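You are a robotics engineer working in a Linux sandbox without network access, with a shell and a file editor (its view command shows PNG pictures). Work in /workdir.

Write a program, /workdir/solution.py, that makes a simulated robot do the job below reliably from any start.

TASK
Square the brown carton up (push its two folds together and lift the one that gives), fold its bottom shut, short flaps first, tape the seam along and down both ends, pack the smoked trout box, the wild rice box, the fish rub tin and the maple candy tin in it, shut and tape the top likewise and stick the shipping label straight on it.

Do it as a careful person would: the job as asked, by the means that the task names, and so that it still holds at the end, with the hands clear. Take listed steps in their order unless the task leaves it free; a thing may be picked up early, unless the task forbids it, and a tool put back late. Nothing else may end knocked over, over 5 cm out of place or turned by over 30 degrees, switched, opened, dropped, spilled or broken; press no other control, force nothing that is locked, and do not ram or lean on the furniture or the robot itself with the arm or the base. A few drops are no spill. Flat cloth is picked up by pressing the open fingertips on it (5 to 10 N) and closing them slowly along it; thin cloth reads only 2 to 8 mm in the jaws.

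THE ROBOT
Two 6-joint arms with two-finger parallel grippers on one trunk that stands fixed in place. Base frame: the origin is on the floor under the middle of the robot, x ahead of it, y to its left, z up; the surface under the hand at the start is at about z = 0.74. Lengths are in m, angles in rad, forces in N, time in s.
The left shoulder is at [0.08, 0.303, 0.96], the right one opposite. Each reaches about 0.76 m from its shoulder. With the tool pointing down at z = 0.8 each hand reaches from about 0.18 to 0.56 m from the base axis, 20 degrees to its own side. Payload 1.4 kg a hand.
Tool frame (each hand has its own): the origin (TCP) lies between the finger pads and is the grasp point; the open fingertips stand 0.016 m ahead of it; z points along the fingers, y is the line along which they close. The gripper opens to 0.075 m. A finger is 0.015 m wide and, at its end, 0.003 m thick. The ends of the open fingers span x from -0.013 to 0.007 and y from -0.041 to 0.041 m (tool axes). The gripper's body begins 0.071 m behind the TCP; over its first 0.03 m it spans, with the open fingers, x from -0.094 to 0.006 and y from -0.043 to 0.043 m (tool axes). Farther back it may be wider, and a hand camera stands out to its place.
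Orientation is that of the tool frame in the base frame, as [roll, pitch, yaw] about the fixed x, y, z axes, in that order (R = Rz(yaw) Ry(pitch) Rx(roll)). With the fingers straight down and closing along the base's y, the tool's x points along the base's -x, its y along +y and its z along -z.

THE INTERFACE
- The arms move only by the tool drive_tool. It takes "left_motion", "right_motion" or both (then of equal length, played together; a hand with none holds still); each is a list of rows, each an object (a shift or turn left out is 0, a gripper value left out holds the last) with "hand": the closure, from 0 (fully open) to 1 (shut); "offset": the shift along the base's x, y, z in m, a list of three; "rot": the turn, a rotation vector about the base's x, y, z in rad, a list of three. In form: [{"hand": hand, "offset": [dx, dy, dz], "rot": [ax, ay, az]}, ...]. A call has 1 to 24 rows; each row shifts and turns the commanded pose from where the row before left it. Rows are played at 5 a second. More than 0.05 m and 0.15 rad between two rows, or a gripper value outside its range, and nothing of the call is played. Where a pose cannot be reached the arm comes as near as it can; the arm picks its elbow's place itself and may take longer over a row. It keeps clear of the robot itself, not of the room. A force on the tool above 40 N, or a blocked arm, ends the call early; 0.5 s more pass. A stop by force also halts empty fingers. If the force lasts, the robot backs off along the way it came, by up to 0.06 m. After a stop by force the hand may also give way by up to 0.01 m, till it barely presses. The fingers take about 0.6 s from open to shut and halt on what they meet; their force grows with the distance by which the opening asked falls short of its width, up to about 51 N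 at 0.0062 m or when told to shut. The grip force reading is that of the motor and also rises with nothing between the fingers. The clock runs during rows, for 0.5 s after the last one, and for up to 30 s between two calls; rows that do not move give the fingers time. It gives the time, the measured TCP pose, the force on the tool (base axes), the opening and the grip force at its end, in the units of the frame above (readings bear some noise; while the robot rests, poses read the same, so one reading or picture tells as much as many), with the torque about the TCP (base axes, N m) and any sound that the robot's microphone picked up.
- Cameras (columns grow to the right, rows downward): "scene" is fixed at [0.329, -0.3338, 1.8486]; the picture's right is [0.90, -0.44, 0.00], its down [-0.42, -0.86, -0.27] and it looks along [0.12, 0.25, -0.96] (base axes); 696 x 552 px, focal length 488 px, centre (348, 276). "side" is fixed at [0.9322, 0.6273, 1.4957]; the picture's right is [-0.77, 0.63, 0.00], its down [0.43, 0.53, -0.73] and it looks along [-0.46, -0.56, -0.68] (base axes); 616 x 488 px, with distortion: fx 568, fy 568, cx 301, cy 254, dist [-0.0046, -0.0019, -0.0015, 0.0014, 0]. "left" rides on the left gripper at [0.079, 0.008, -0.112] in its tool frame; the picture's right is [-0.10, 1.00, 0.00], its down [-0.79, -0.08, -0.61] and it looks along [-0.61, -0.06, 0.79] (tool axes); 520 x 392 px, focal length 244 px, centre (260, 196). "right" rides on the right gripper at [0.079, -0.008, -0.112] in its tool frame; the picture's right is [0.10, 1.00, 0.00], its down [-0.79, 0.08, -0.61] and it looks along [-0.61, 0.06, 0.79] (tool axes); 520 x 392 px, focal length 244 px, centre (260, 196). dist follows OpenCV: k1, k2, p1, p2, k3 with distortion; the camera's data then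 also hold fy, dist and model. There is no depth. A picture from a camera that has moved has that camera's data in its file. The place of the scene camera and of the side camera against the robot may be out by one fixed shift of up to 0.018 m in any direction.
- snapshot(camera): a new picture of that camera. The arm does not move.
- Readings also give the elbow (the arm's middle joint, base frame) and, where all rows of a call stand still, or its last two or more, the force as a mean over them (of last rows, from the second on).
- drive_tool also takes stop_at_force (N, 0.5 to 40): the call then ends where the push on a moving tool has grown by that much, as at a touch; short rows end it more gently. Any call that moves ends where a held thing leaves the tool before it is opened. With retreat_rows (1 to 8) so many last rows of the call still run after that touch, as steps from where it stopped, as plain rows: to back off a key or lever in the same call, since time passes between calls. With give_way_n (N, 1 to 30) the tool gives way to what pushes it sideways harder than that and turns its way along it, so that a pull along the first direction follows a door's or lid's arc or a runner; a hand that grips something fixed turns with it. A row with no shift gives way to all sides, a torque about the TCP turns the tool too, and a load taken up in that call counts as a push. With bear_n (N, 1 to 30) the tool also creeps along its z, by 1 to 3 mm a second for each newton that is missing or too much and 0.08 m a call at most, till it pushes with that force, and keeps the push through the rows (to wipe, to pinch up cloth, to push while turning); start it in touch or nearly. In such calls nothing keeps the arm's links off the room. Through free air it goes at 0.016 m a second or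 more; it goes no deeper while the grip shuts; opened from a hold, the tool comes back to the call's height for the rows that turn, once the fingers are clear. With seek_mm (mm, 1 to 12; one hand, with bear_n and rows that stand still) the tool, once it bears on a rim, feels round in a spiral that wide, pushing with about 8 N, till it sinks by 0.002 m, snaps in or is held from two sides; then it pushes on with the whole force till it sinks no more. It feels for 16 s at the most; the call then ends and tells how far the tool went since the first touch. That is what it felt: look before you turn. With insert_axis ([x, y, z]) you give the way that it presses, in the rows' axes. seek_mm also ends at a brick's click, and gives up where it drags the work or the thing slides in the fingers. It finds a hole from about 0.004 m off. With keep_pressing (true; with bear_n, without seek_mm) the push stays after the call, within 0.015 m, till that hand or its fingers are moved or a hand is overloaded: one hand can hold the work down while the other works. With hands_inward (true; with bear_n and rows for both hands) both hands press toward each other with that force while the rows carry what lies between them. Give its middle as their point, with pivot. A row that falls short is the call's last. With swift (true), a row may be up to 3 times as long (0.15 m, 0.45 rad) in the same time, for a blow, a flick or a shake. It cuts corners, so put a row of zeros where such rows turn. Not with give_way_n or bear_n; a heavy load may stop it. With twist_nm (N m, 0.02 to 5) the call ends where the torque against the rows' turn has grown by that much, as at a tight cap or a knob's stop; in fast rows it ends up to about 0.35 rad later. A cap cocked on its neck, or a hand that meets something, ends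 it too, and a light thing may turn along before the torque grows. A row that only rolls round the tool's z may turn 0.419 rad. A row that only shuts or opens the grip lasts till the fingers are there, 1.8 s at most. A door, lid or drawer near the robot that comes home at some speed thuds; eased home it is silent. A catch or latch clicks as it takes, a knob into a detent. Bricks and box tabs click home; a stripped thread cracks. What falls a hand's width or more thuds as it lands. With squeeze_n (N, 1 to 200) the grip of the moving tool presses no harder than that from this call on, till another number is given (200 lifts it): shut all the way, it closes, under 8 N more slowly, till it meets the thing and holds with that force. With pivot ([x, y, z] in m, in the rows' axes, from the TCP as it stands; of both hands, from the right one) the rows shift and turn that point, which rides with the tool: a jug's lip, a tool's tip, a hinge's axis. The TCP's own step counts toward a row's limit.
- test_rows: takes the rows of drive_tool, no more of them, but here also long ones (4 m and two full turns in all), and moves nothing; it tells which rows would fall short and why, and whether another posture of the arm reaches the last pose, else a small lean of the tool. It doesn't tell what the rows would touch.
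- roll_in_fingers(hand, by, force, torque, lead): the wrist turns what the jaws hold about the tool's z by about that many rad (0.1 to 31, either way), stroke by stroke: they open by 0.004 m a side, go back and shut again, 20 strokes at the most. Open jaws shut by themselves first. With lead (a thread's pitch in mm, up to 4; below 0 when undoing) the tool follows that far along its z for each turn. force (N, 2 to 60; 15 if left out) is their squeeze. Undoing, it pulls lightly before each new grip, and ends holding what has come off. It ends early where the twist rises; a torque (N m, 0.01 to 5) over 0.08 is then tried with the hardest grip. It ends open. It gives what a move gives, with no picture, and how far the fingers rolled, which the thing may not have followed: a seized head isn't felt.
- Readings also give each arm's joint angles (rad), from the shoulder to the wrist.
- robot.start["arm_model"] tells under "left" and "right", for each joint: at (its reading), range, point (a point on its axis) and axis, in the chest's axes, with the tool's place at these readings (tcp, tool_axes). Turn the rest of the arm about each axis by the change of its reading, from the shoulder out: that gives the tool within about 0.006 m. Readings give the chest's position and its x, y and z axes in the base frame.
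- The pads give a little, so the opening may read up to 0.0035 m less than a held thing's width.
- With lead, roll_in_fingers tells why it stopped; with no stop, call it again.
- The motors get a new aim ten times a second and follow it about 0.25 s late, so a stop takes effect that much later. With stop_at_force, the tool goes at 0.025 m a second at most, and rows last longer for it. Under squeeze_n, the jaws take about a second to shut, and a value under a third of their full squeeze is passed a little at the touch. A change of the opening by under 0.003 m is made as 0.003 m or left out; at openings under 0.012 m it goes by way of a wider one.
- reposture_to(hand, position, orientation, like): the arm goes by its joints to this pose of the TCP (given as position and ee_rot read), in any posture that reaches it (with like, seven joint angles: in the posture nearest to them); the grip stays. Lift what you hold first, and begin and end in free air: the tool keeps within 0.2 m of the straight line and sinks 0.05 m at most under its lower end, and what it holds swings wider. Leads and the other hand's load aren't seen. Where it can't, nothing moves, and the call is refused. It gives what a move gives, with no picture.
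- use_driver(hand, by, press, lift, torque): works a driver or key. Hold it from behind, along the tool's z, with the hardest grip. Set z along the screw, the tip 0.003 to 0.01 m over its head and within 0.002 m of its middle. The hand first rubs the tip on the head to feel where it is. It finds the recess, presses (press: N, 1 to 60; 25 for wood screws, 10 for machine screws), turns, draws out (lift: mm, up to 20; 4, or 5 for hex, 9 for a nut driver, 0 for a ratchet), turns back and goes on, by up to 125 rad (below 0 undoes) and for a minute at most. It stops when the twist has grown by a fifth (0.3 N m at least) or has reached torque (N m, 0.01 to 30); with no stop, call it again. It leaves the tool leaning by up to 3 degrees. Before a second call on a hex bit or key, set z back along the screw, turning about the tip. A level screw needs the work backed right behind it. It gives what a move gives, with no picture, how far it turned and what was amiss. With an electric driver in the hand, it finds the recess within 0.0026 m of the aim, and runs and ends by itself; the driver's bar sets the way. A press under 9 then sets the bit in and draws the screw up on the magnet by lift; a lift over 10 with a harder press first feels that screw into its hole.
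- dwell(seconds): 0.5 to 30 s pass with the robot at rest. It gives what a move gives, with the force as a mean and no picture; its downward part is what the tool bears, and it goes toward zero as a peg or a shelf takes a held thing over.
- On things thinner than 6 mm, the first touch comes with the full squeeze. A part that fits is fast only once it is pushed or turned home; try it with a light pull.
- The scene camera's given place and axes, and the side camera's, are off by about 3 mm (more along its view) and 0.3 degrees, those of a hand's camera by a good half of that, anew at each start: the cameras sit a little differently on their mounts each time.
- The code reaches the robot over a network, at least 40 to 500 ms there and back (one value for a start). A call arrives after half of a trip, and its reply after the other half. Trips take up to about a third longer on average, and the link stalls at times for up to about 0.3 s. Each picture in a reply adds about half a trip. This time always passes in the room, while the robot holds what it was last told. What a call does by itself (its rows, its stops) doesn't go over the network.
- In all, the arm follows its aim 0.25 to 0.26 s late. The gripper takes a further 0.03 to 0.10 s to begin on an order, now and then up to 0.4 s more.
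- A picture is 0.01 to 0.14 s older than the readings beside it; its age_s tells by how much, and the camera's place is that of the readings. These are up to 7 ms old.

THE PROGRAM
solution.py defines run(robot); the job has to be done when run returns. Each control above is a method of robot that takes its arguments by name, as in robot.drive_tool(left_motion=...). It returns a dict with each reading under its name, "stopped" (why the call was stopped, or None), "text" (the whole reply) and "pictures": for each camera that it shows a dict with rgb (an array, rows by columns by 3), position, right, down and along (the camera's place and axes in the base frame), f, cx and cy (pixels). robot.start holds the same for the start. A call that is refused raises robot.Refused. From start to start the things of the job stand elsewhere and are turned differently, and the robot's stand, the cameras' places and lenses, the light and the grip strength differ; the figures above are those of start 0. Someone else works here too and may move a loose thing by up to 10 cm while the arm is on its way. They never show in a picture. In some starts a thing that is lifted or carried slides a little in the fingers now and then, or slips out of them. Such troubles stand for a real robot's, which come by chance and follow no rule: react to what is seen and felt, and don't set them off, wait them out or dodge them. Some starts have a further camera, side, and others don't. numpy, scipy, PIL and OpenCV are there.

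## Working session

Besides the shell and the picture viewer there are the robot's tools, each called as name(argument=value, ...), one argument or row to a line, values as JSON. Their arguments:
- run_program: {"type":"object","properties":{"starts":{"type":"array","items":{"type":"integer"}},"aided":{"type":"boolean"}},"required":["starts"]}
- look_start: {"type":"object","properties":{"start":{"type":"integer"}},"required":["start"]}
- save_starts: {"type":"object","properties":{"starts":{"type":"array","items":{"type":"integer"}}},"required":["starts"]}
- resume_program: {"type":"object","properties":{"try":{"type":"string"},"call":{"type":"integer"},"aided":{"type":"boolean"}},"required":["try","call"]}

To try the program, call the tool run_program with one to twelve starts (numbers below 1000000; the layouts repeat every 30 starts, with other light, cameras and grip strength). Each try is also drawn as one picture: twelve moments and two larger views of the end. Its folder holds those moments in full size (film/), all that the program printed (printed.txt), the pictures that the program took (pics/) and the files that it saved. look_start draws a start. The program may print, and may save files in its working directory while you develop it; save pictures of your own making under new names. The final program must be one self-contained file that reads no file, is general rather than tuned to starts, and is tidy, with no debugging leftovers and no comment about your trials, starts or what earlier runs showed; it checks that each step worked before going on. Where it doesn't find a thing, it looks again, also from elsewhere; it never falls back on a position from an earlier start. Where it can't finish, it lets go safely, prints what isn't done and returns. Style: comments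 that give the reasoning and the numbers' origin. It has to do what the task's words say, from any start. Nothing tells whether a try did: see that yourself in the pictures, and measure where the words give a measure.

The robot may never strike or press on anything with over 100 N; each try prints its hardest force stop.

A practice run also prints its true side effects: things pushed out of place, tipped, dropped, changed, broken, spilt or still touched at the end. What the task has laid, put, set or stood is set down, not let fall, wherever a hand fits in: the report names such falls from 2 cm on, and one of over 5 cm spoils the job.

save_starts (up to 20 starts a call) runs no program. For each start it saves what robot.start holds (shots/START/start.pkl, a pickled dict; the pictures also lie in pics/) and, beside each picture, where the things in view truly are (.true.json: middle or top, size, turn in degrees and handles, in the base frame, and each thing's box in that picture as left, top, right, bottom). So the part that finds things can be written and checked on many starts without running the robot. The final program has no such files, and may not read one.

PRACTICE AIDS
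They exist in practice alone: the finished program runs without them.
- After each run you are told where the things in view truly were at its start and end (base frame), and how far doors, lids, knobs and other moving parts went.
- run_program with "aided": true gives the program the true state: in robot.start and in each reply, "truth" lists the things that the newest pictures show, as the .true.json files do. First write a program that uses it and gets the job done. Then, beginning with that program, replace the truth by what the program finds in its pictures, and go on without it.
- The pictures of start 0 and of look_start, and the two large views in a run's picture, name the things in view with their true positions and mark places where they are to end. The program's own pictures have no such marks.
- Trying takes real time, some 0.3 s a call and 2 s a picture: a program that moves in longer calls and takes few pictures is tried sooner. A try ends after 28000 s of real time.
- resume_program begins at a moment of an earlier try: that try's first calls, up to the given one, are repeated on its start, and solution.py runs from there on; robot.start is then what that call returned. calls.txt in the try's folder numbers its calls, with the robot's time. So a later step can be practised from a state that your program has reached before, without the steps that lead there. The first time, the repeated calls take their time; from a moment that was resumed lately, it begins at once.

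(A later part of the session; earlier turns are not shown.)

```bash
cd /workdir && cat parts/45_* parts/50_* 
```

```text
def carton_evidence(view):
    """Card in any light counts for the carton and bare table against it; the rest may hide either."""
    colours = Colours(view)
    return np.where(colours.table, -1.0, colours.tan * table_in_view(view, colours))


def lying_tube(slant):
    """Squared up and still lying; slant is the short walls' angle from the table."""
    foot = block(FLAT_HALF[0], HALF_L + 0.002, 0, 0)
    return [np.vstack([foot, foot + turn(X, -slant) @ Y * -2 * HALF_W + Z * 0.004])]


def standing(rim, angles, skew=0.0):
    """The walls up to the rim, and the near, far, right and left flaps, folded in by angles."""
    sides = ((-X, HALF_W, HALF_L), (X, HALF_W, HALF_L), (-Y, HALF_L, HALF_W), (Y, HALF_L, HALF_W))
    solids = []
    for (out, distance, half), angle in zip(sides, angles):
        hinge = out * (distance + 0.001) + np.outer((-half, half), np.cross(Z, out)) + Z * (rim - TABLE)
        a = math.radians(angle)
        solids.append(np.vstack([hinge, hinge * (1, 1, 0)]))
        solids.append(np.vstack([hinge, hinge + FLAP * (Z * math.cos(a) - out * math.sin(a))]))
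    if rim < TABLE + WALL + FLAP / 2:  # upright, it has its bottom
        solids.append(block(HALF_W, HALF_L, 0, 0.008))
    return [solid + np.outer(solid[:, 0], Y) * math.radians(skew) for solid in solids]


def shut(top):
    return [block(HALF_W + 0.002, HALF_L + 0.002, 0, top - TABLE)]


def fit_carton(view, shape, guess, extras=(), spreads=(), reach=0.12):
    """Fit shape(*extras) near the guess. Each extra may stray by about its spread.

    Returns the place, the extras, and the share of the outline that is card less that which is table.
    """
    evidence = cv2.GaussianBlur(carton_evidence(view).astype(np.float32), (0, 0), 1.0)
    pixel = norm(view.p - guess.p) / view.f

    def score(x):
        strain = (((x[3:] - np.array(extras)) / spreads) ** 2).sum() if extras else 0
        return covered(view, evidence, placed(shape(*x[3:]), *x[:3])) * pixel ** 2 - 2e-5 * strain

    shifts = np.arange(-reach, reach + 0.001, 0.03)
    starts = [vec(guess.p[0] + dx, guess.p[1] + dy, guess.heading, *extras) for dx in shifts for dy in shifts]
    x, _ = climb(score, max(starts, key=score), (0.012, 0.012, 6, *spreads), halvings=6)
    return Place(vec(*x[:2], TABLE), x[2]), x[3:], share(view, evidence, placed(shape(*x[3:]), *x[:3]))


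def lookout_over(hand, p):
    """A pose, above all that stands on the table, from which the hand's camera sees p."""
    out = at_height(p - shoulder(hand), 0)
    reach = np.clip(norm(out) - 0.08, 0.2, 0.36)
    pitch = math.degrees(math.atan2(norm(out) - reach, 1.0 - TABLE))
    return Way(at_height(shoulder(hand) + unit(out) * reach, 1.0), down(heading_of(out), pitch), 0)


def find(rig, what, spot, hand, near=(), view=None):
    """Look from above; failing that, with the hand's camera, where it was and over its side."""
    found = spot(view or rig.look())
    others = [vec(x, y * SIDE[hand], TABLE) for x, y in ((0.45, 0.45), (0.3, 0.35), (0.6, 0.3), (0.35, 0.6))]
    for p in [*near, *others]:
        if not found:
            rig.travel(**{hand: rig.arms[hand].swing(lookout_over(hand, p)) + [Way(), Way()]})
            found = spot(rig.look(hand))
    rig.park(hand)
    if not found:
        raise Failed(f"the {what} is nowhere to be seen")
    return found


def still_there(rig, shape, place, camera="scene"):
    """Whatever hides part of a thing, bare table shows in its outline only if it was moved.

    Glare can look like table, so a place at which the thing was then found again is trusted.
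    """
    if any(norm(place.p - p) < 0.006 for p in rig.doubted):
        return True
    view = rig.look(camera)
    if share(view, Colours(view).table, put(shape, place)) < 0.12:
        return True
    rig.doubted.append(place.p)
    return False


# ---------------------------------------------------------------- room on the table

CELL = 0.005
GRID = np.stack(np.meshgrid(np.arange(0.1, 0.9, CELL), np.arange(-0.85, 0.85, CELL), TABLE, indexing="ij"), -1)[:, :, 0]

# Where the carton is worked on: the places at which both arms reach all that each step needs.
FLAT_AT = Place(vec(0.42, 0.02, TABLE), 0)
STAND_AT = Place(vec(0.43, 0.02, TABLE), 0)
SHUT_AT = Place(vec(0.45, -0.105, TABLE), 5)
TURNED_AT = Place(vec(0.41, -0.05, TABLE), 4)
PACK_AT = Place(vec(0.40, 0.02, TABLE), 0)
GOODS_FROM_Y = 0.29  # to the right of this the left hand works low over the table

GUN_PLAN = GUN_SHAPE + [np.vstack([drum(0.018, 0, 0) + ROLLER, block(0.03, 0.035, 0, 0) + (0.09, 0.02, 0)])]
# Discs (x, y, radius) that cover the gun and the open fingers at its handle, and the hand above them.
GUN_DISCS = [(-0.05, 0, 0.014), (-0.02, 0, 0.014), (0.035, 0.028, 0.014), (0.035, -0.028, 0.014),
             (0.06, 0.03, 0.02), (*ROLL[:2], 0.056), (0.2, -0.01, 0.028), (*ROLLER[:2], 0.018)]
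GUN_HAND_DISCS = [(-0.01, 0, 0.055), (0.05, 0, 0.05), (0.137, 0, 0.02), (-0.06, 0, 0.02)]


def cells(points):
    return np.clip(np.round((points - GRID[0, 0])[..., :2] / CELL).astype(int), 0, np.subtract(GRID.shape[:2], 1))


def footprint(solids):
    mask = np.zeros(GRID.shape[:2], np.uint8)
    for solid in solids:
        cv2.fillConvexPoly(mask, cv2.convexHull(cells(solid)[:, ::-1].astype(np.int32)), 1)
    return mask > 0


def gaps_to(mask):
    """Each cell's distance from a mask; below zero inside it."""
    return (ndimage.distance_transform_edt(~mask) - ndimage.distance_transform_edt(mask)) * CELL


def room(gaps, p, heading, discs):
    """The least gap that discs leave when placed at p, or at each of many points p."""
    R = turn(Z, heading)
    return np.min([gaps[tuple(np.moveaxis(cells(p + R @ vec(x, y, 0)), -1, 0))] - r for x, y, r in discs], 0)


class Bench:
    """The table's extent, what stands fixed on it, and where the loose things were last seen."""

    def __init__(self, views, flat, gun, goods):
        self.flat, self.gun, self.goods = flat, gun, goods
        self.gun_home = gun
        votes = 0
        for view in views:
            # From afar a hand camera would take the blue wall behind the table's edge for table.
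            near = np.linalg.norm(GRID - view.p, axis=-1) < 0.6
            votes += sample(Colours(view).table, view.project(GRID)) * (near if view.hand else 2)
        bare = ndimage.binary_opening(votes >= 2, iterations=2)
        patches, _ = ndimage.label(bare)
        top = footprint([GRID[patches == np.argmax(np.bincount(patches[bare]))]])
        loose = footprint(put(FLAT_SHAPE, flat) + put(GUN_PLAN, gun) + self.solids_of_goods())
        self.fixed = ndimage.binary_opening(top & ~bare & (gaps_to(loose) > 0.025), iterations=3)
        self.inside = gaps_to(~top)

    def solids_of_goods(self, but=None):
        return [put(shape_of(good), place)[0] for good, place in self.goods.items() if good is not but]

    def gaps(self, solids):
        return gaps_to(self.fixed | footprint(solids))

    def flat_moves(self):
        """The slides that take the flat carton to its place: (from, to, heading of the two hands).

        The hands stay left and right of it, within 50 degrees, so a large turn goes in parts.
        """
        place, moves = self.flat, []
        while not moves or abs(place.heading) > 1e-6:
            hands = wrap(place.heading, 90)
            heading = wrap(place.heading + np.clip(-place.heading, -50 - hands, 50 - hands))
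            p = FLAT_AT.p
            if abs(heading) > 1e-6:  # keep its corners' circle clear, and its middle on the table
                choices = FLAT_AT.p + np.outer(np.arange(-0.1, 0.06, 0.01), X)
                spare = np.minimum(room(self.gaps([]), choices, 0, [(0, 0, math.hypot(*FLAT_HALF))]),
                                   room(self.inside, choices, 0, [(0, 0, 0.12)]))
                p = choices[np.argmax(spare)]
            moves.append((place, Place(p, heading), hands))
            place = moves[-1][1]
        return moves

    def flat_sweep(self):
        """What the flat carton, and the fingers at its edges, pass over on those slides."""
        solids = []
        for start, end, hands in self.flat_moves():
            half = half_between_hands(start, hands)
            for f in np.linspace(0, 1, 9):
                p, change = start.p + (end.p - start.p) * f, wrap(end.heading - start.heading) * f
                solids += put(FLAT_SHAPE, Place(p, start.heading + change))
                solids += put([block(0.04, half + 0.045, 0, 0)], Place(p, hands + change))
        return solids

    def gun_stand(self, arm):
        """Where to lay the gun so that it is out of the way and can be held from either end.

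        Taping needs the hand turned half round from how it first reaches the gun. The wrist has
        both turns only when the gun lies across the arm.
        """
        at_work = put(shut(TABLE), SHUT_AT)
        low, high = self.gaps(self.flat_sweep() + at_work), gaps_to(footprint(at_work))
        high = np.minimum(high, GRID[..., 0] - PLATE_EDGE + 0.015)
        points = GRID[:90:2, 20:160:2].reshape(-1, 3)
        choices = []
        for heading in range(-120, -39, 5):
            spare = np.min([room(low, points, heading, GUN_DISCS),
                            room(high, points, heading, GUN_HAND_DISCS) - 0.005,
                            room(self.inside, points, heading, [(*GUN_MASS[:2], 0.02), (*ROLLER[:2], -0.01)])], 0)
            # More than 25 mm of room gains nothing; then nearer to the seam's start is better.
            merit = np.minimum(spare, 0.025) - 0.02 * np.linalg.norm(points - (0.27, -0.25, TABLE), axis=1)
            choices += [(m, Place(p, heading)) for m, p in zip(merit, points) if m > -0.01]
        for _, place in sorted(choices, key=lambda choice: -choice[0]):
            holds = [gun_hold(place, taping) for taping in (False, True)]
            if min(arm.margin(p + Z * lift, R) for p, R in holds for lift in (0, 0.1)) > 0.06:
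                return place
        raise Failed("there is no room to lay the gun ready")


def half_between_hands(flat, hands):
    """From the flat carton's middle to the edges that hands of this heading push on."""
    return FLAT_HALF[1] if abs(wrap(flat.heading - hands, 180)) < 45 else FLAT_HALF[0]


def gun_hold(place, taping, pitch=12):
    """The tool on the gun's handle, as near to the heavy roll as the fingers' shape allows."""
    p = at_height(place.p, GUN_AXIS + 0.002)
    if taping:
        return p + ahead(place.heading) * TAPING_GRIP, down(place.heading + 180)
    return p + ahead(place.heading) * 0.03, down(place.heading, pitch)


TAPING_GRIP = 0.055
GUN_MASS, GUN_WEIGHT = vec(0.115, 0.005, 0), 4.2  # from how far the arm sags under it

# How a good is held: the tool's yaw against the good's heading, its pitch, and how far the TCP is
# short of the good's middle and under its top.
Hold = namedtuple("Hold", "yaw pitch short sink")

# In the carton the camera's stalk rests over a flap's edge, so the TCP gets no lower than 0.802.
# The goods are therefore held by their very top, and the boxes by their near end, far end down.
PACKING_HOLDS = {TROUT: (12, 0.04, -0.005), RICE: (0, 0.035, -0.001), FISH_RUB: (4, 0, -0.005), MAPLE: (4, 0, -0.005)}


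def holds_of(good, place, packing):
    """The ways to hold a good, each with a cost for being less sure."""
    if is_tin(good):
        yaws = [(yaw - place.heading, abs(yaw) / 30) for yaw in range(-90, 91, 10)]
    else:  # closing on a box turns it into line
        yaws = [(end + off, abs(off)) for end in (0, 180) for off in ([0] if packing else (0, -12, 12, -25, 25, -35, 35))]
    if packing:
        return [(Hold(yaw, *PACKING_HOLDS[good]), cost) for yaw, cost in yaws]
    return [(Hold(yaw, pitch, short, 0.004), cost + pitch / 4 + short * 200) for yaw, cost in yaws
            for pitch in range(0, 59, 4) for short in ([0] if is_tin(good) else (0, 0.015, 0.03))]


def tool_on(good, place, hold):
    yaw = place.heading + hold.yaw
    return at_height(place.p - ahead(place.heading + round(hold.yaw / 180) * 180) * hold.short,
                     TABLE + good.height - hold.sink), down(yaw, hold.pitch)


def room_for_hold(arm, gaps, good, place, hold):
    """The least gap around the open fingers and a low camera; -1 if out of the arm's reach."""
    p, R = tool_on(good, place, hold)
    camera = p + R @ CAMERA
    if arm.margin(p, R) < 0.04 or camera[2] < TABLE + 0.022:
        return -1
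    discs = [(x, y, 0.008) for x in (-0.01, 0.015) for y in (-0.042, 0.042)]
    if camera[2] < TABLE + 0.065:
        discs.append((-norm((camera - p)[:2]), 0, 0.02))
    return room(gaps, p, place.heading + hold.yaw, discs)


def best_hold(arm, bench, good, place, packing):
    gaps = bench.gaps(bench.solids_of_goods(but=good))
    rated = [(min(spare, 0.01) * 1000 - cost, hold) for hold, cost in holds_of(good, place, packing)
             for spare in [room_for_hold(arm, gaps, good, place, hold)] if spare > (0.002 if packing else -0.006)]
    return max(rated, key=lambda pair: pair[0])[1] if rated else None


def discs_of(good):
    reach = (good.length - good.width) / 2
    return [(x, 0, good.width * (0.5 if is_tin(good) else 0.6)) for x in (-reach, 0, reach)]


def spot_for(arm, bench, good, hold, keep_out):
    """A free place, beyond keep_out, that this hold reaches and from which the good can be packed."""
    others = bench.gaps(bench.solids_of_goods(but=good))
    zone = np.minimum(keep_out, bench.inside)
    points = GRID[::2, ::2].reshape(-1, 3)
    points = points[np.linalg.norm((points - shoulder("left"))[:, :2], axis=1) < 0.5]
    choices = []
    for heading in (0, 30, -30, 60):
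        # 25 mm beside a good leave room for an open finger.
        spare = np.minimum(room(zone, points, heading, discs_of(good)) + 0.02, room(others, points, heading, discs_of(good)))
        merit = np.minimum(spare, 0.04) - 0.02 * np.linalg.norm(points - (0.4, 0.36, TABLE), axis=1) - abs(heading) * 2e-5
        choices += [(m, Place(p, heading)) for m, s, p in zip(merit, spare, points) if s > 0.025]
    for _, place in sorted(choices, key=lambda choice: -choice[0]):
        holds = (hold._replace(yaw=0), Hold(0, *PACKING_HOLDS[good]))
        # With 15 mm of reach to spare, as it will not come down just there.
        farther = Place(place.p + unit(at_height(place.p - shoulder("left"), 0)) * 0.015, place.heading)
        if min(room_for_hold(arm, others, good, at, h) for h in holds for at in (place, farther)) > 0.003:
            return place
    raise Failed(f"there is no room to set the {good.name} aside")
```

```bash
cd /workdir && cat parts/60_* parts/70_* 
```

```text
# ---------------------------------------------------------------- making room

def survey(rig):
    """Calibrate, and find the things of the job and the free parts of the table."""
    views = calibrate(rig)
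    view = rig.look()
    flat = find(rig, "carton", spot_flat, "left", [FLAT_AT.p], view)
    gun = find(rig, "tape gun", spot_gun, "right", view=view)
    goods = {good: find(rig, good.name, lambda v: spot_good(v, good), "left", view=view) for good in GOODS}
    return Bench(views, flat, gun, goods)


def take_gun(rig, bench, taping, goal=None):
    """Grip the gun and lift it. With a goal, in a way that can also lay it there."""
    arm = rig.right
    for _ in range(4):
        rig.park("right")
        bench.gun = find(rig, "tape gun", spot_gun, "right", [bench.gun.p])
        pitch = max(range(12, 41, 4), key=lambda pitch: min(
            0.15, *(arm.margin(*gun_hold(at, taping, pitch)) for at in (bench.gun, goal or bench.gun))))
        p, R = gun_hold(bench.gun, taping, pitch)
        rig.travel(right=arm.swing(arm.raised(p + Z * 0.17, R, closure(0.055))) + [arm.raised(p + Z * 0.07, R)])
        rig.settle("right")
        if still_there(rig, GUN_SHAPE, bench.gun, "right") and rig.reach(right=Way(p, R)):
            rig.move(right=Way(grip=1))
            if has_gun(rig):
                arm.carry(at_height(bench.gun.p, GUN_AXIS) + turn(Z, bench.gun.heading) @ GUN_MASS, GUN_WEIGHT)
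                arm.origin = (p, R)
                rig.move(right=[arm.raised(p + Z * 0.04, R), arm.raised(p + Z * 0.14, R)], step=0.02)
                if has_gun(rig):
                    return pitch
            let_go(rig, "right", 0.055)
        rig.move(right=arm.rise(0.95))
    raise Failed("the tape gun could not be taken")


def has_gun(rig):
    return 0.017 < rig.right.opening < 0.028  # its handle is 0.024 wide, and the pads give


def let_go(rig, hand, opening):
    """Take the weight off the arm first, or it would spring up as the fingers open."""
    arm = rig.arms[hand]
    arm.load, arm.contact, arm.origin = (ZERO, 0.0), FINGERTIPS, None
    rig.move(**{hand: Way(push=ZERO)})
    rig.move(**{hand: Way(grip=closure(opening))})


def set_down(rig, hand, p, R, opening, over=0.14):
    """Bring what the hand holds over the pose p, R, lower it there, let go and withdraw."""
    arm = rig.arms[hand]
    rig.move(**{hand: [arm.raised(p + Z * over, R), arm.raised(p + Z * 0.03, R)]})
    rig.settle(hand)
    rig.move(**{hand: Way(p - Z * 0.002, R)}, step=0.012)
    let_go(rig, hand, opening)
    rig.move(**{hand: [arm.raised(p + Z * 0.05, R), arm.raised(p + Z * 0.17, R)]})


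def move_gun(rig, bench, goal):
    for _ in range(3):
        pitch = take_gun(rig, bench, False, goal)
        set_down(rig, "right", *gun_hold(goal, False, pitch), 0.055)
        rig.park("right")
        bench.gun = find(rig, "tape gun", spot_gun, "right", [goal.p])
        if norm(bench.gun.p - goal.p) < 0.02 and abs(wrap(bench.gun.heading - goal.heading)) < 8:
            return
    raise Failed("the tape gun could not be laid in its place")


def lay_gun_ready(rig, bench):
    bench.stand = bench.gun_stand(rig.right)
    move_gun(rig, bench, bench.stand)


def look_at_goods(rig, bench):
    rig.park(*SIDE)
    view = rig.look()
    for good, last in bench.goods.items():
        bench.goods[good] = find(rig, good.name, lambda v: spot_good(v, good), "left", [last.p], view)


def take_good(rig, bench, good, hold):
    """Grip the good where it was last seen and lift it; say whether that worked."""
    arm, place = rig.left, bench.goods[good]
    p, R = tool_on(good, place, hold)
    over = p - R[:, 2] * 0.05 + Z * 0.03
    rig.travel(left=arm.swing(arm.raised(at_height(over, 0.95), R, 0)) + [arm.raised(over, R)])
    rig.settle("left")
    if (still_there(rig, shape_of(good), place, "left")
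            and rig.reach(left=[arm.raised(p - R[:, 2] * 0.02 + Z * 0.015, R), Way(p, R)])):
        rig.move(left=Way(grip=1))
        if has_good(rig, good):
            arm.carry(place.p, 1.0)  # each weighs about 4 oz
            arm.origin = (p, R)
            rig.move(left=[arm.raised(over, R), arm.raised(at_height(over, 0.88), R)], step=0.02)
            if has_good(rig, good):
                return True
        let_go(rig, "left", 0.075)
    rig.move(left=arm.rise(0.95))
    return False


def has_good(rig, good):
    return -0.006 < rig.left.opening - good.width < 0.003


def set_goods_aside(rig, bench, keep_out):
    """Move each good that is in the way, or that cannot be packed from where it lies."""
    for _ in range(14):
        look_at_goods(rig, bench)
        awkward = [good for good, place in bench.goods.items()
                   if room(keep_out, place.p, place.heading, discs_of(good)) < -0.005
                   or not best_hold(rig.left, bench, good, place, True)]
        if not awkward:
            return
        # The nearest first: a steep hand reaching past them would touch them with its camera.
        awkward.sort(key=lambda good: norm(bench.goods[good].p - shoulder("left")))
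        holds = [(good, best_hold(rig.left, bench, good, bench.goods[good], False)) for good in awkward]
        good, hold = next((pair for pair in holds if pair[1]), holds[0])
        if not hold:
            raise Failed(f"the {good.name} is out of reach")
        goal = spot_for(rig.left, bench, good, hold, keep_out)
        if take_good(rig, bench, good, hold):
            set_down(rig, "left", *tool_on(good, goal, hold._replace(yaw=0)), 0.075, over=0.1)
            bench.goods[good] = goal
    raise Failed("the goods could not be set aside")


def clear_table(rig, bench):
    set_goods_aside(rig, bench, np.minimum(gaps_to(footprint(bench.flat_sweep())) - 0.01, GRID[..., 1] - GOODS_FROM_Y))


def at_edges(rig, middle, heading, half, forward_by, up=0.0, push=0.0):
    """Both hands' shut fingers upright at opposite edges. Their tips stay just off the table."""
    ways = {}
    for hand, side in SIDE.items():
        out = ahead(heading + 90) * side
        p = middle + ahead(heading) * forward_by + out * half + Z * (0.004 + up)
        R = down(heading, 0, -8 * side)
        R = rig.arms[hand].leaned(tip_at(p, R), R)
        ways[hand] = Way(tip_at(p, R, 0.002), R, 1, -out * push)
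    return ways


def together(*steps):
    return {hand: [ways[hand] for ways in steps] for hand in SIDE}


def slide_flat(rig, start, end, hands):
    """Clamp the flat carton between the fingertips, too lightly to open it, and slide it."""
    half, change = half_between_hands(start, hands) + 0.003, wrap(end.heading - start.heading)
    # The hands' cameras point at the robot, so the fingers keep 0.3 m from it as far as they can.
    nearest = min(start.p[0] - half * abs(ahead(hands)[1]), end.p[0] - half * abs(ahead(hands + change)[1]))
    forward_by = np.clip(0.3 - nearest, 0, 0.08)

    def fingers(f, gap=0.0, up=0.0, push=0.0):
        return at_edges(rig, start.p + (end.p - start.p) * f, hands + change * f, half + gap, forward_by, up, push)

    above = fingers(0, 0.015, 0.15)
    rig.travel(**{hand: rig.arms[hand].swing(above[hand]) for hand in SIDE})
    rig.move(**fingers(0, 0.015, 0.015))
    rig.settle(*SIDE)
    if still_there(rig, FLAT_SHAPE, start):
        rig.move(**together(fingers(0, 0.012), fingers(0), fingers(0, push=2), fingers(0, push=4)), step=0.005)
        rig.move(**together(*(fingers(f, push=4) for f in np.linspace(0, 1, 7)[1:])), step=0.012, swivel=0.06)
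        rig.move(**together(fingers(1), fingers(1, 0.012, 0.01)), step=0.01)
    rig.travel(**{hand: arm.rise(0.92) for hand, arm in rig.arms.items()})


def place_flat(rig, bench):
    for _ in range(7):
        rig.park(*SIDE)
        bench.flat = find(rig, "carton", spot_flat, "left", [bench.flat.p])
        if norm(bench.flat.p - FLAT_AT.p) < 0.02 and abs(bench.flat.heading) < 5:
            return
        slide_flat(rig, *bench.flat_moves()[0])
    raise Failed("the flat carton could not be slid into place")


# ---------------------------------------------------------------- squaring up

class Box:
    """Points across a carton (away from the robot), along it (to the left) and above a height."""

    def __init__(self, place, height):
        self.origin, self.heading = at_height(place.p, height), place.heading
        self.across, self.along = ahead(place.heading), ahead(place.heading + 90)

    def at(self, across=0.0, along=0.0, up=0.0):
        return self.origin + self.across * across + self.along * along + Z * up


def open_folds(rig, flat, opening):
    """Push the folds together and swing the right one up and over; say whether the carton opened.

    Flat, the walls are at dead centre, and only a push at the height of the right fold's crease
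    has leverage. So that hand has one fingertip on the table and the other, a little open, at the
    crease. The short wall under that fold turns about the end of the long wall that stays down.
    """
    box, H = Box(flat, TABLE), turn(Z, flat.heading)
    left_R, right_R, bear = H @ down(10, 8, -32), H @ down(-10, 8, 25), -2 * Z
    crease = (opening + 0.006) * math.sin(math.radians(25))

    def stop(back=0.0, up=0.0, push=0.0):
        return Way(tip_at(box.at(0, FLAT_HALF[1] + 0.003 + back, up), left_R, 0.002), left_R, 1,
                   ZERO if up else bear - box.along * push)

    def lifter(angle, radius, push=0.0, lift=0.0, up=0.0):
        p = box.at(0, HALF_W - HALF_L, crease + up) - turn(box.across, -angle) @ box.along * radius
        return Way(tip_at(p, right_R, 0.002, opening / 2 + 0.003), right_R, closure(opening), box.along * push + Z * lift)

    rig.travel(left=rig.left.swing(stop(0.014, 0.14)), right=rig.right.swing(lifter(0, 0.175, up=0.14)))
    rig.move(left=stop(0.008, 0.018), right=lifter(0, 0.172, up=0.018))
    rig.settle(*SIDE)
    opened = False
    if still_there(rig, FLAT_SHAPE, flat):
        # A leaning fingertip judders when it slides on the table. So both close in above it, and
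        # the right one brings the carton up to the left one.
        rig.move(left=[stop(0.003, 0.004), stop(0.001, 0.001), stop(0.001), stop(0.001), stop(0.001, push=1), stop(push=6)],
                 right=[lifter(0, 0.167, up=0.004), lifter(0, 0.163, up=0.001), lifter(0, 0.161, 0, -1),
                        lifter(0, 0.159, 1, -1), lifter(0, 0.159, 3, -1), lifter(0, 0.161, 6, -1)], step=0.004)
        for angle, push in ((6, 8), (7, 13), (7, 20), (15, 9), (35, 7), (50, 6)):
            if push < 20 or rig.right.lag()[2] < 0.006:  # no harder, once the fold rises by itself
                rig.move(left=stop(push=push), right=lifter(angle, 0.161 if angle < 40 else 0.158, push, 0.6 + 0.06 * push), step=0.01)
        # Tilted as one plate, it would hold the hands 0.04 m farther apart.
        opened = (rig.left.lag() - rig.right.lag()) @ box.along < 0.012
        if not opened:
            rig.move(left=[stop(push=3), stop()], right=[lifter(10, 0.165, 2), lifter(0, 0.175, up=0.005)], step=0.015)
    if opened:
        for angle, radius, push in ((60, 0.155, 5), (80, 0.15, 3.5), (100, 0.148, 3)):
            rig.move(left=stop(push=push), right=lifter(angle, radius, push, 0.5), step=0.012)
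        rig.move(right=lifter(106, 0.15, 3, -3), step=0.01)
    rig.move(left=[stop(0.012, 0.004), stop(0.05, 0.06), stop(0.14, 0.18)])
    if opened:
        # A crease keeps 0.6 of the angle it is held at, so go on to the walls' limit of 135.
        rig.move(right=[lifter(angle, 0.155, 2.5, -4) for angle in (120, 133)], step=0.012, hold=28)
        rig.move(right=[lifter(120, 0.158, 1.5, -2), lifter(105, 0.16, 1, -1), lifter(90, 0.16), lifter(75, 0.162),
                        lifter(60, 0.2), lifter(60, 0.24)], step=0.015)
    rig.move(right=rig.right.rise(0.97))
    return opened


def see_lying(rig, guess):
    """The opened carton's place and the slant of its short walls; no place if it fell flat again."""
    rig.park(*SIDE)
    place, (slant,), match = fit_carton(rig.look(), lying_tube, guess, (80,), (12,))
    return place if match > 0.7 and slant > 60 else None, slant


def square_up(rig, bench):
    for opening in (0.015, 0.015, 0.010, 0.020, 0.012):
        place_flat(rig, bench)
        if open_folds(rig, bench.flat, opening):
            bench.carton, _ = see_lying(rig, Place(bench.flat.p + ahead(bench.flat.heading + 90) * HALF_W, bench.flat.heading))
            if bench.carton:
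                return
    raise Failed("the carton did not open")


def stand_up(rig, bench):
    """Pinch the upper flap at the near end and lift that end, while the far end slides in under it."""
    arm = rig.right

    def hand(foot, heading, tilt, bend, back=0.0):
        """foot is the middle of the lower far edge; the flap is bent up from the table by bend."""
        H = turn(Z, heading)
        hinge = turn(Y, tilt) @ vec(-WALL - FLAP, -0.03, 2 * HALF_W + 0.002)
        R = H @ turn(Y, bend) @ frame(ahead(45), ahead(-45))
        return Way(foot + H @ (hinge - turn(Y, bend) @ X * 0.055) - R[:, 2] * back, R)

    for _ in range(3):
        tube, slant = see_lying(rig, bench.carton)
        if not tube:
            raise Failed("the carton did not stay open")
        start = tube.p + ahead(tube.heading) * FLAT_HALF[0]
        ready = hand(start, tube.heading, 0, 28, 0.06)
        rig.travel(right=arm.swing(Way(ready.p + vec(0, -0.03, 0.09), ready.R, 0)) + [ready])
        rig.settle("right")
        if still_there(rig, lying_tube(slant), tube):
            rig.move(right=hand(start, tube.heading, 0, 28), step=0.015)
            rig.move(right=Way(grip=1))
            if has_card(arm):
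                break
            rig.move(right=[Way(grip=0), ready])
        rig.move(right=arm.rise(1.02))
    else:
        raise Failed("the carton's flap could not be pinched")
    end = STAND_AT.p - X * HALF_W + Y * 0.015
    # Share of the foot's way, tilt, bend and lift. The lift at 68 lets the foot come all the way.
    for f, tilt, bend, up in ((0.1, 12, 40, 0), (0.25, 25, 52, 0), (0.45, 40, 66, 0), (0.7, 55, 78, 0.002),
                              (1, 68, 85, 0.008), (1, 68, 85, 0), (1, 76, 85, -0.001), (1, 84, 86, -0.001), (1, 90, 87, -0.001)):
        rig.move(right=hand(start + (end - start) * f + Z * up, tube.heading * (1 - f), tilt, bend), step=0.02, swivel=0.08)
    rig.move(right=Way(grip=0.5))
    rig.move(right=hand(end, 0, 90, 87, 0.08))
    rig.travel(right=arm.raised(arm.p + vec(0, -0.08, 0.03), arm.R))
    bench.carton = STAND_AT


def has_card(arm):
    return 0.0012 < arm.opening < 0.007
```

```bash
cd /workdir && cat parts/75_* parts/80_* 
```

```text
# ---------------------------------------------------------------- folding the flaps

# Heights of the long flaps' hinges: bottom up on its top flaps, and upright on its taped bottom.
RIM_UPSIDE_DOWN = TABLE + FLAP + WALL + 0.0005
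RIM_UPRIGHT = TABLE + WALL + 0.0015
CARD = 0.003


class Flap:
    """A flap and the hand that works it. Angles count from upright, inwards."""

    def __init__(self, box, name, hand, pitch, shift=0.0):
        self.box, self.short = box, name in SIDE
        self.inward = ahead(box.heading + {"left": -90, "right": 90, "near": 0, "far": 180}[name])
        self.axis = np.cross(Z, self.inward)
        if self.short:  # these hinge one thickness lower, to lie under the long ones
            self.hinge, self.R = box.at(up=-CARD) - self.inward * HALF_L, down(box.heading, pitch)
        else:
            self.hinge = box.at(along=shift) - self.inward * HALF_W
            self.R = down(box.heading - 90 * SIDE[hand], pitch)

    def pinch(self, grip, up=0.0, angle=0.0, skew=0.0):
        Q = turn(self.axis, angle)
        return Way(self.hinge + Q @ Z * 0.063 + Z * up, turn(Z, skew) @ Q @ self.R, grip, ZERO)

    def push(self, angle, lean, radius, force=0.0, up=0.0, opening=0.055):
        """The outer finger's pad on the flap. The other finger must be far enough off to let it turn."""
        Q, R = turn(self.axis, angle), turn(self.axis, -lean) @ self.R
        normal = Q @ self.inward
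        p = tip_at(self.hinge + Q @ Z * radius - normal * CARD + Z * up, R, y=-np.sign(R[:, 1] @ self.inward) * opening / 2)
        if not self.short:
            normal = turn(self.axis, min(angle + 5, 90)) @ self.inward
        return Way(p, R, closure(opening), normal * force)

    def under(self, arm):
        """The flap's angle as the outer finger on it shows it, and that finger's distance from the hinge."""
        p, R = arm.pose()
        pad = p + R @ vec(0, -np.sign(R[:, 1] @ self.inward) * arm.opening / 2, 0.016) - self.hinge
        inward = pad @ self.inward + CARD
        return math.degrees(math.atan2(inward, pad[2])), math.hypot(inward, pad[2])

    def astride(self, up, opening, outside, press=0.0):
        """Astride the wall, the outer pad that far outside the hinge."""
        R = down(self.box.heading, 10)
        p = self.hinge + self.inward * (opening / 2 - outside) + Z * up - self.box.across * 0.018
        return Way(tip_at(p, R), R, closure(opening), -Z * press)


def see_open(rig, guess, rim, angles=(0, 0, 0, 0), least=0.55):
    """The standing carton's place, and its short walls' turn out of square. Angles are as in standing()."""
    place, extras, match = fit_carton(rig.look(), lambda *e: standing(rim, e[:4], e[4]), guess,
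                                      (*angles, 0), (5, 5, 5, 5, 8))
    if match < least:
        raise Failed("the carton does not stand open")
    return place, extras[4]


def carry_by_flaps(rig, bench, rim, goal):
    """Pinch both short flaps and draw the carton to the goal. That squares its walls, too.

    The fingers close in line with the flaps and turn them square afterwards: turned beforehand,
    they would slide along the flaps and swing the long walls round instead.
    """
    def pinches(place, skew, grip, up=0.0):
        box = Box(place, rim)
        return {hand: Flap(box, hand, hand, pitch).pinch(grip, up, skew=skew) for hand, pitch in (("left", 30), ("right", 20))}

    for _ in range(3):
        rig.park(*SIDE)
        seen = place, skew = see_open(rig, bench.carton, rim)
        above = pinches(*seen, 0.2, 0.09)
        rig.travel(**{hand: arm.swing(arm.raised(*above[hand][:3])) for hand, arm in rig.arms.items()})
        rig.move(**pinches(*seen, 0.2, 0.045))
        rig.settle(*SIDE)
        if still_there(rig, standing(rim, (0,) * 4, skew), place):
            rig.move(**pinches(*seen, 0.2), step=0.02)
            rig.move(**pinches(*seen, 1))
            if all(map(has_card, rig.arms.values())):
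                over = -0.1 * skew  # the creases spring back by about that much
                rig.move(**pinches(goal, over, 1, 0.003), step=0.015, swivel=0.05)
                rig.move(**pinches(goal, over, 1))
                rig.settle(*SIDE)
                bench.carton = goal
                return
            rig.move(**pinches(*seen, 0.2))
        rig.move(**{hand: arm.rise(rim + 0.15) for hand, arm in rig.arms.items()})
    raise Failed("the short flaps could not be pinched")


# Angle, the hand's lean, the pad's distance from the hinge, and the force that the crease needs.
SHORT_FOLD = ((0, 5, 0.062, 0), (15, 10, 0.062, 1.5), (30, 14, 0.062, 2.5), (45, 18, 0.062, 3), (60, 20, 0.062, 3),
              (75, 20, 0.062, 3), (90, 20, 0.06, 3), (105, 18, 0.058, 3.5), (120, 12, 0.056, 4))


def fold_short_flaps(rig, box):
    """From the pinch of both. Ends with the left hand holding its flap down, astride the near one.

    A long flap jams on a short one that stands up at all, and a flap springs back to 0.6 of the
    angle it was held at. There is one hand to hold a short flap down, so the other flap is folded
    to 155 degrees, by squeezing it against its wall, and then stays under the rim.
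    """
    left, right = Flap(box, "left", "left", 30), Flap(box, "right", "right", 20)

    def back_off(arm, flap, up):
        return [flap.push(100, 15, 0.056), flap.push(80, 15, 0.056), arm.raised(*flap.push(70, 10, 0.058, up=up)[:3])]

    rig.move(left=left.pinch(1, angle=-6), right=right.push(*SHORT_FOLD[0]))
    rig.move(right=[right.push(*row) for row in SHORT_FOLD], step=0.012, hold=8)
    rig.move(right=back_off(rig.right, right, 0.03) + [right.astride(0.045, 0.075, 0.014)], step=0.02)
    rig.settle("right")
    rig.move(right=right.astride(-0.0415, 0.075, 0.014, 3), step=0.015)
    rig.move(right=[right.astride(-0.0415, opening, outside, 2) for opening, outside
                    in ((0.06, 0.011), (0.045, 0.008), (0.033, 0.005), (0.0235, 0.003))], step=0.005)

    R = down(box.heading - 90, 55)

    def hold(up, outside, press=0.0, back=0.0):
        p = box.at(-HALF_W - 0.004 - outside + 0.035 / 2, 0.068 + back, up)
        return Way(tip_at(p, R, 0.002), R, closure(0.035), -Z * press)

    rig.move(left=left.push(*SHORT_FOLD[0]))
    rig.move(left=[left.push(*row) for row in (*SHORT_FOLD, (130, 8, 0.056, 4.5))], step=0.012, hold=15)
    rig.move(left=back_off(rig.left, left, 0.07) + [hold(0.1, 0.012, back=0.06)], step=0.025)
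    rig.settle("left")
    rig.move(left=[hold(0.045, 0.012), hold(0.02, 0.008), hold(-0.006, 0.004, 4), hold(-0.006, 0, 4)], step=0.012)
    rig.move(right=[right.astride(-0.04, 0.045, 0.008), right.astride(-0.035, 0.07, 0.014), right.astride(0.03, 0.07, 0.014),
                    rig.right.raised(*right.astride(0.1, 0.07, 0.014)[:3])], step=0.02)


def see_while_held(rig, bench, rim, near, far):
    """The carton slides a little under each fold. The left arm hides up to half of it."""
    rig.park("right")
    bench.carton, _ = see_open(rig, bench.carton, rim, (near, far, 95, 95), least=0.25)
    return Box(bench.carton, rim)


class LongFlap(Flap):
    """A long crease yields at 0.42 N m, from 35 degrees on. Pressed flat, it rests at 54."""

    REST = 54
    ANGLES = (0, 8, 15, 25, 40, 60, 75, 90)

    def __init__(self, box, name):
        if name == "far":
            super().__init__(box, name, "right", 50)
            self.hand, self.opening = "right", 0.05
            self.leans, self.forces = (-30, -28, -26, -23, -18, -9, -4, 0), (0, 3.5, 5, 6.3, 7.3, 7.3, 7.3, 9)
        else:  # it needs more at first, while it rubs over the left short flap
            super().__init__(box, name, "left", 45, 0.04)
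            self.hand, self.opening = "left", 0.06
            self.leans, self.forces = (5, 8, 10, 14, 22, 25, 25, 25), (0, 4, 7, 9, 9, 8, 8, 10)

    def pad(self, angle, force=0.0, up=0.0):
        return self.push(angle, np.interp(angle, self.ANGLES, self.leans), 0.062, force, up, self.opening)

    def press_over(self, rig, rest, with_counter):
        """Push it flat from the angle at which it rests, and return the angle at which it then rests.

        The push keeps 15 degrees ahead of the flap. With a fixed plan the soft arm would run the
        finger off the edge where the crease is weak, and down to the hinge where it is strong.
        """
        arm, angle, extra = rig.arms[self.hand], rest - 7, 0.0
        for _ in range(13):
            goal = max(angle + 15, 8) if angle < 65 else 90
            rig.move(**with_counter(self.pad(goal, np.interp(goal, self.ANGLES, self.forces) + extra)), step=0.012)
            angle, radius = self.under(arm)
            if radius > FLAP + 0.002 or angle > min(goal + 22, 100):  # the finger is off the flap
                break
            if goal == 90 and angle > 68:
                rig.move(**{self.hand: Way()}, hold=10)  # a crease takes 2 s to keep its angle
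                for way in (self.pad(70, 4), self.pad(50), self.pad(50, up=0.03)):
                    rig.move(**with_counter(way), step=0.015)
                return self.REST
            rest = max(rest, 0.4 * angle)
            extra = np.clip(extra + np.clip((goal - angle) / 8, -1, 1), -1.5, 3.5)
        rig.move(**with_counter(Way(arm.pose()[0], push=ZERO)))
        return rest


def fold_far_flap(rig, box, rest):
    """The right hand pushes it down while the left one keeps the carton from sliding.

    The push aims a little towards the other hand's hold, so that the pair of forces does not
    turn the carton.
    """
    far = LongFlap(box, "far")

    def with_counter(way):
        push = way.push - box.along * 0.3 * (way.push @ box.across)
        return {"left": Way(push=-4 * Z - 0.8 * at_height(push, 0)), "right": way._replace(push=push)}

    rig.travel(right=rig.right.swing(far.pad(rest - 21, up=0.06)))
    rig.settle("right")
    rig.move(right=[far.pad(rest - 21), far.pad(rest - 4)], step=0.02)
    rest = far.press_over(rig, rest, with_counter)
    rig.move(right=Way(at_height(rig.right.p, box.origin[2] + 0.135)), step=0.02)
    return rest


def fold_near_flap(rig, box, rest):
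    """The left hand pushes it down, against the right hand's fingers behind the far wall."""
    near, hook_R = LongFlap(box, "near"), turn(box.along, -22) @ down(box.heading + 90, 45)

    def hook(across, up, push=ZERO):
        return Way(tip_at(box.at(across, -0.02, up), hook_R), hook_R, 1, push)

    def with_counter(way):
        level_part = way.push @ box.across
        aside, counter = -box.along * 0.3 * level_part, 0.85 * level_part + 0.5
        return {"left": way._replace(push=way.push + aside),
                "right": hook(0.1, -0.015, -counter * (box.across + 0.7 * Z) - 0.3 * aside)}

    rig.travel(right=rig.right.swing(hook(0.08, 0.11)))
    rig.move(right=[hook(0.115, 0.03), hook(0.115, -0.015), hook(0.1, -0.015)], step=0.02)
    if rig.left.p[2] > box.origin[2] + FLAP:  # no longer astride the flap
        rig.move(left=[near.pad(rest - 20, up=0.07), near.pad(rest - 20)], step=0.02)
    rig.move(left=near.pad(rest - 6), step=0.015)
    rest = near.press_over(rig, rest, with_counter)
    rig.move(left=Way(at_height(rig.left.p, box.origin[2] + 0.135)), right=[hook(0.115, 0), hook(0.09, 0.1)], step=0.02)
    return rest


def hold_seam(rig, box):
    """Both long flaps rest at 54 degrees, 0.03 m apart: a fingertip of the left hand goes on each."""
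    R = down(box.heading - 90, 40)

    def press(up, force=0.0):
        return Way(tip_at(box.at(0, 0.065, up), R, 0.002), R, closure(0.055), -Z * force)

    rig.move(left=[press(0.11), press(0.075)])
    rig.settle("left")
    rig.move(left=[press(0.04), press(0.025, 8), press(0.012, 14), press(CARD, 18)], step=0.01, hold=3)
    if rig.left.lag()[2] > 0.012:
        raise Failed("the long flaps did not lie flat")


def fold_shut(rig, bench, rim):
    carry_by_flaps(rig, bench, rim, SHUT_AT)
    fold_short_flaps(rig, Box(bench.carton, rim))
    near, far = 0, -4
    for _ in range(6):
        box = see_while_held(rig, bench, rim, near, far)
        if far != LongFlap.REST:
            far = fold_far_flap(rig, box, far)
        elif near != LongFlap.REST:
            near = fold_near_flap(rig, box, near)
        else:
            return hold_seam(rig, box)
    raise Failed("a long flap could not be folded")
# ---------------------------------------------------------------- taping

ROLLER_RADIUS = 0.012
END_WALL = HALF_L + CARD + ROLLER_RADIUS  # the roller's axis, when it is on an end wall
LEFT_WAITS = Way(vec(0.44, 0.42, 1.1), down(-10, 45), 1, ZERO)  # over the goods, clear of the gun


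def see_shut(rig, guess, top):
    place, _, match = fit_carton(rig.look(), lambda: shut(top), guess)
    if match < 0.3:
        raise Failed("the shut carton is not to be seen")
    return place


def gun_at(box, along, up, slope, forward_push=0.0, up_push=0.0):
    """The roller's axis over the seam; the handle leads it, rising from the level by slope."""
    to_roller = -turn(box.across, slope) @ box.along
    gun = frame(-box.across, to_roller)
    return Way(box.at(0, along, up) + gun @ (vec(TAPING_GRIP, 0, 0.002) - ROLLER), gun @ down(180), None,
               box.along * forward_push + Z * up_push)


def fingertip(box, across, along, up, press=0.0):
    """The left hand's shut fingers on the top, leaning well away from the right hand."""
    R = down(-10, 28, -22)
    return Way(tip_at(box.at(across, along, up), R), R, 1, -Z * press)


def fingertip_way_in(box):
    return [LEFT_WAITS, Way(box.at(0, 0.22, 0.21), down(-10, 45, -10)), Way(box.at(0, 0.04, 0.15), down(-10, 42, -18))]


def lay_tape(rig, box):
    """Up the right end, along the seam and down the left end. Tape sticks under 4 N and more."""
    def roll(*pose, aside=0.0):
        way = gun_at(box, *pose)
        rig.move(right=way._replace(push=way.push + box.across * aside), step=0.012, swivel=0.07)

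    # The left hand's press on the seam keeps the carton from sliding under the first pushes.
    roll(-END_WALL - 0.022, -0.062, 93)
    rig.settle("right")
    roll(-END_WALL, -0.062, 93)
    for up in (-0.062, -0.049, -0.036, -0.023, -0.011):
        roll(-END_WALL, up, 93, 1)
        rig.move(left=Way(push=-18 * Z - 4 * box.along), right=gun_at(box, -END_WALL, up, 93, 10, -2), hold=1)
        rig.move(left=Way(push=-18 * Z), right=gun_at(box, -END_WALL, up, 93, 1))
    # Pressed, the roller would not climb the edge; lifted over it, it draws the tape tight there.
    roll(-END_WALL, 0, 86, 1, 1)
    roll(-0.118, 0.02, 80)
    roll(-0.095, 0.018, 75)
    for along in (-0.095, -0.07, -0.04):
        roll(along, ROLLER_RADIUS, 75, 0.5, -9)
    # That much tape holds the flaps. The handle sinks as it goes: upright, the blade would cut.
    p = rig.left.p
    rig.move(left=[Way(push=ZERO), Way(p + box.along * 0.02 + Z * 0.015), Way(p + box.along * 0.14 + Z * 0.05), LEFT_WAITS])
    roll(0.028, ROLLER_RADIUS, 58, 0.5, -8)
    roll(0.092, ROLLER_RADIUS, 35, 0.5, -6.5)
    roll(0.112, 0.016, 25, 0.5)
    roll(END_WALL + 0.012, 0.011, 3)
    roll(END_WALL + 0.012, -0.03, 3)
    rig.move(left=fingertip_way_in(box) + [fingertip(box, 0, 0.01, 0.03)], step=0.035)
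    rig.settle("left")
    rig.move(left=[fingertip(box, 0, 0.01, 0), fingertip(box, 0, 0.01, 0, 12)], step=0.012)
    roll(END_WALL, -0.03, 3)
    roll(END_WALL, -0.03, 3, -6.5)
    roll(END_WALL, -0.064, 3, -6.5, -1)
    roll(END_WALL + 0.003, -0.064, 3)
    rig.move(left=[fingertip(box, 0, 0.01, 0)] + fingertip_way_in(box)[::-1], step=0.035)
    # Drawn straight off the wall, the tape runs over the blade and parts within 0.1 m.
    rig.heard = ""
    for along, slope in ((0.008, 30), (0.023, 55), (0.063, 55), (0.113, 55)):
        roll(END_WALL + along, -0.062, slope)
    if "snap" not in rig.heard:
        raise Failed("the tape was not cut")


def tape_seam(rig, bench, rim):
    """With the left hand on the seam."""
    rig.park("right")
    bench.carton = see_shut(rig, bench.carton, rim + CARD)
    box, level_box = Box(bench.carton, rim + CARD), Box(bench.carton, 0.9)
    beside = gun_at(level_box, -0.33, 0, 60)
    take_gun(rig, bench, True)
    rig.right.contact = down(180).T @ (ROLLER - X * TAPING_GRIP)
    rig.move(right=[beside, gun_at(level_box, -0.18, -0.04, 93)], swivel=0.1)
    lay_tape(rig, box)
    rig.move(right=[gun_at(level_box, 0.2, 0, 60), gun_at(level_box, 0.1, 0.045, 70), gun_at(level_box, 0, 0.05, 75),
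                    gun_at(level_box, -0.22, 0.04, 75), beside], step=0.035, swivel=0.1)
    set_down(rig, "right", *gun_hold(bench.stand, True), 0.055, over=0.16)
    bench.gun = bench.stand


def shut_bottom(rig, bench):
    fold_shut(rig, bench, RIM_UPSIDE_DOWN)


def tape_bottom(rig, bench):
    tape_seam(rig, bench, RIM_UPSIDE_DOWN)


def shut_top(rig, bench):
    fold_shut(rig, bench, RIM_UPRIGHT)


def tape_top(rig, bench):
    tape_seam(rig, bench, RIM_UPRIGHT)
```

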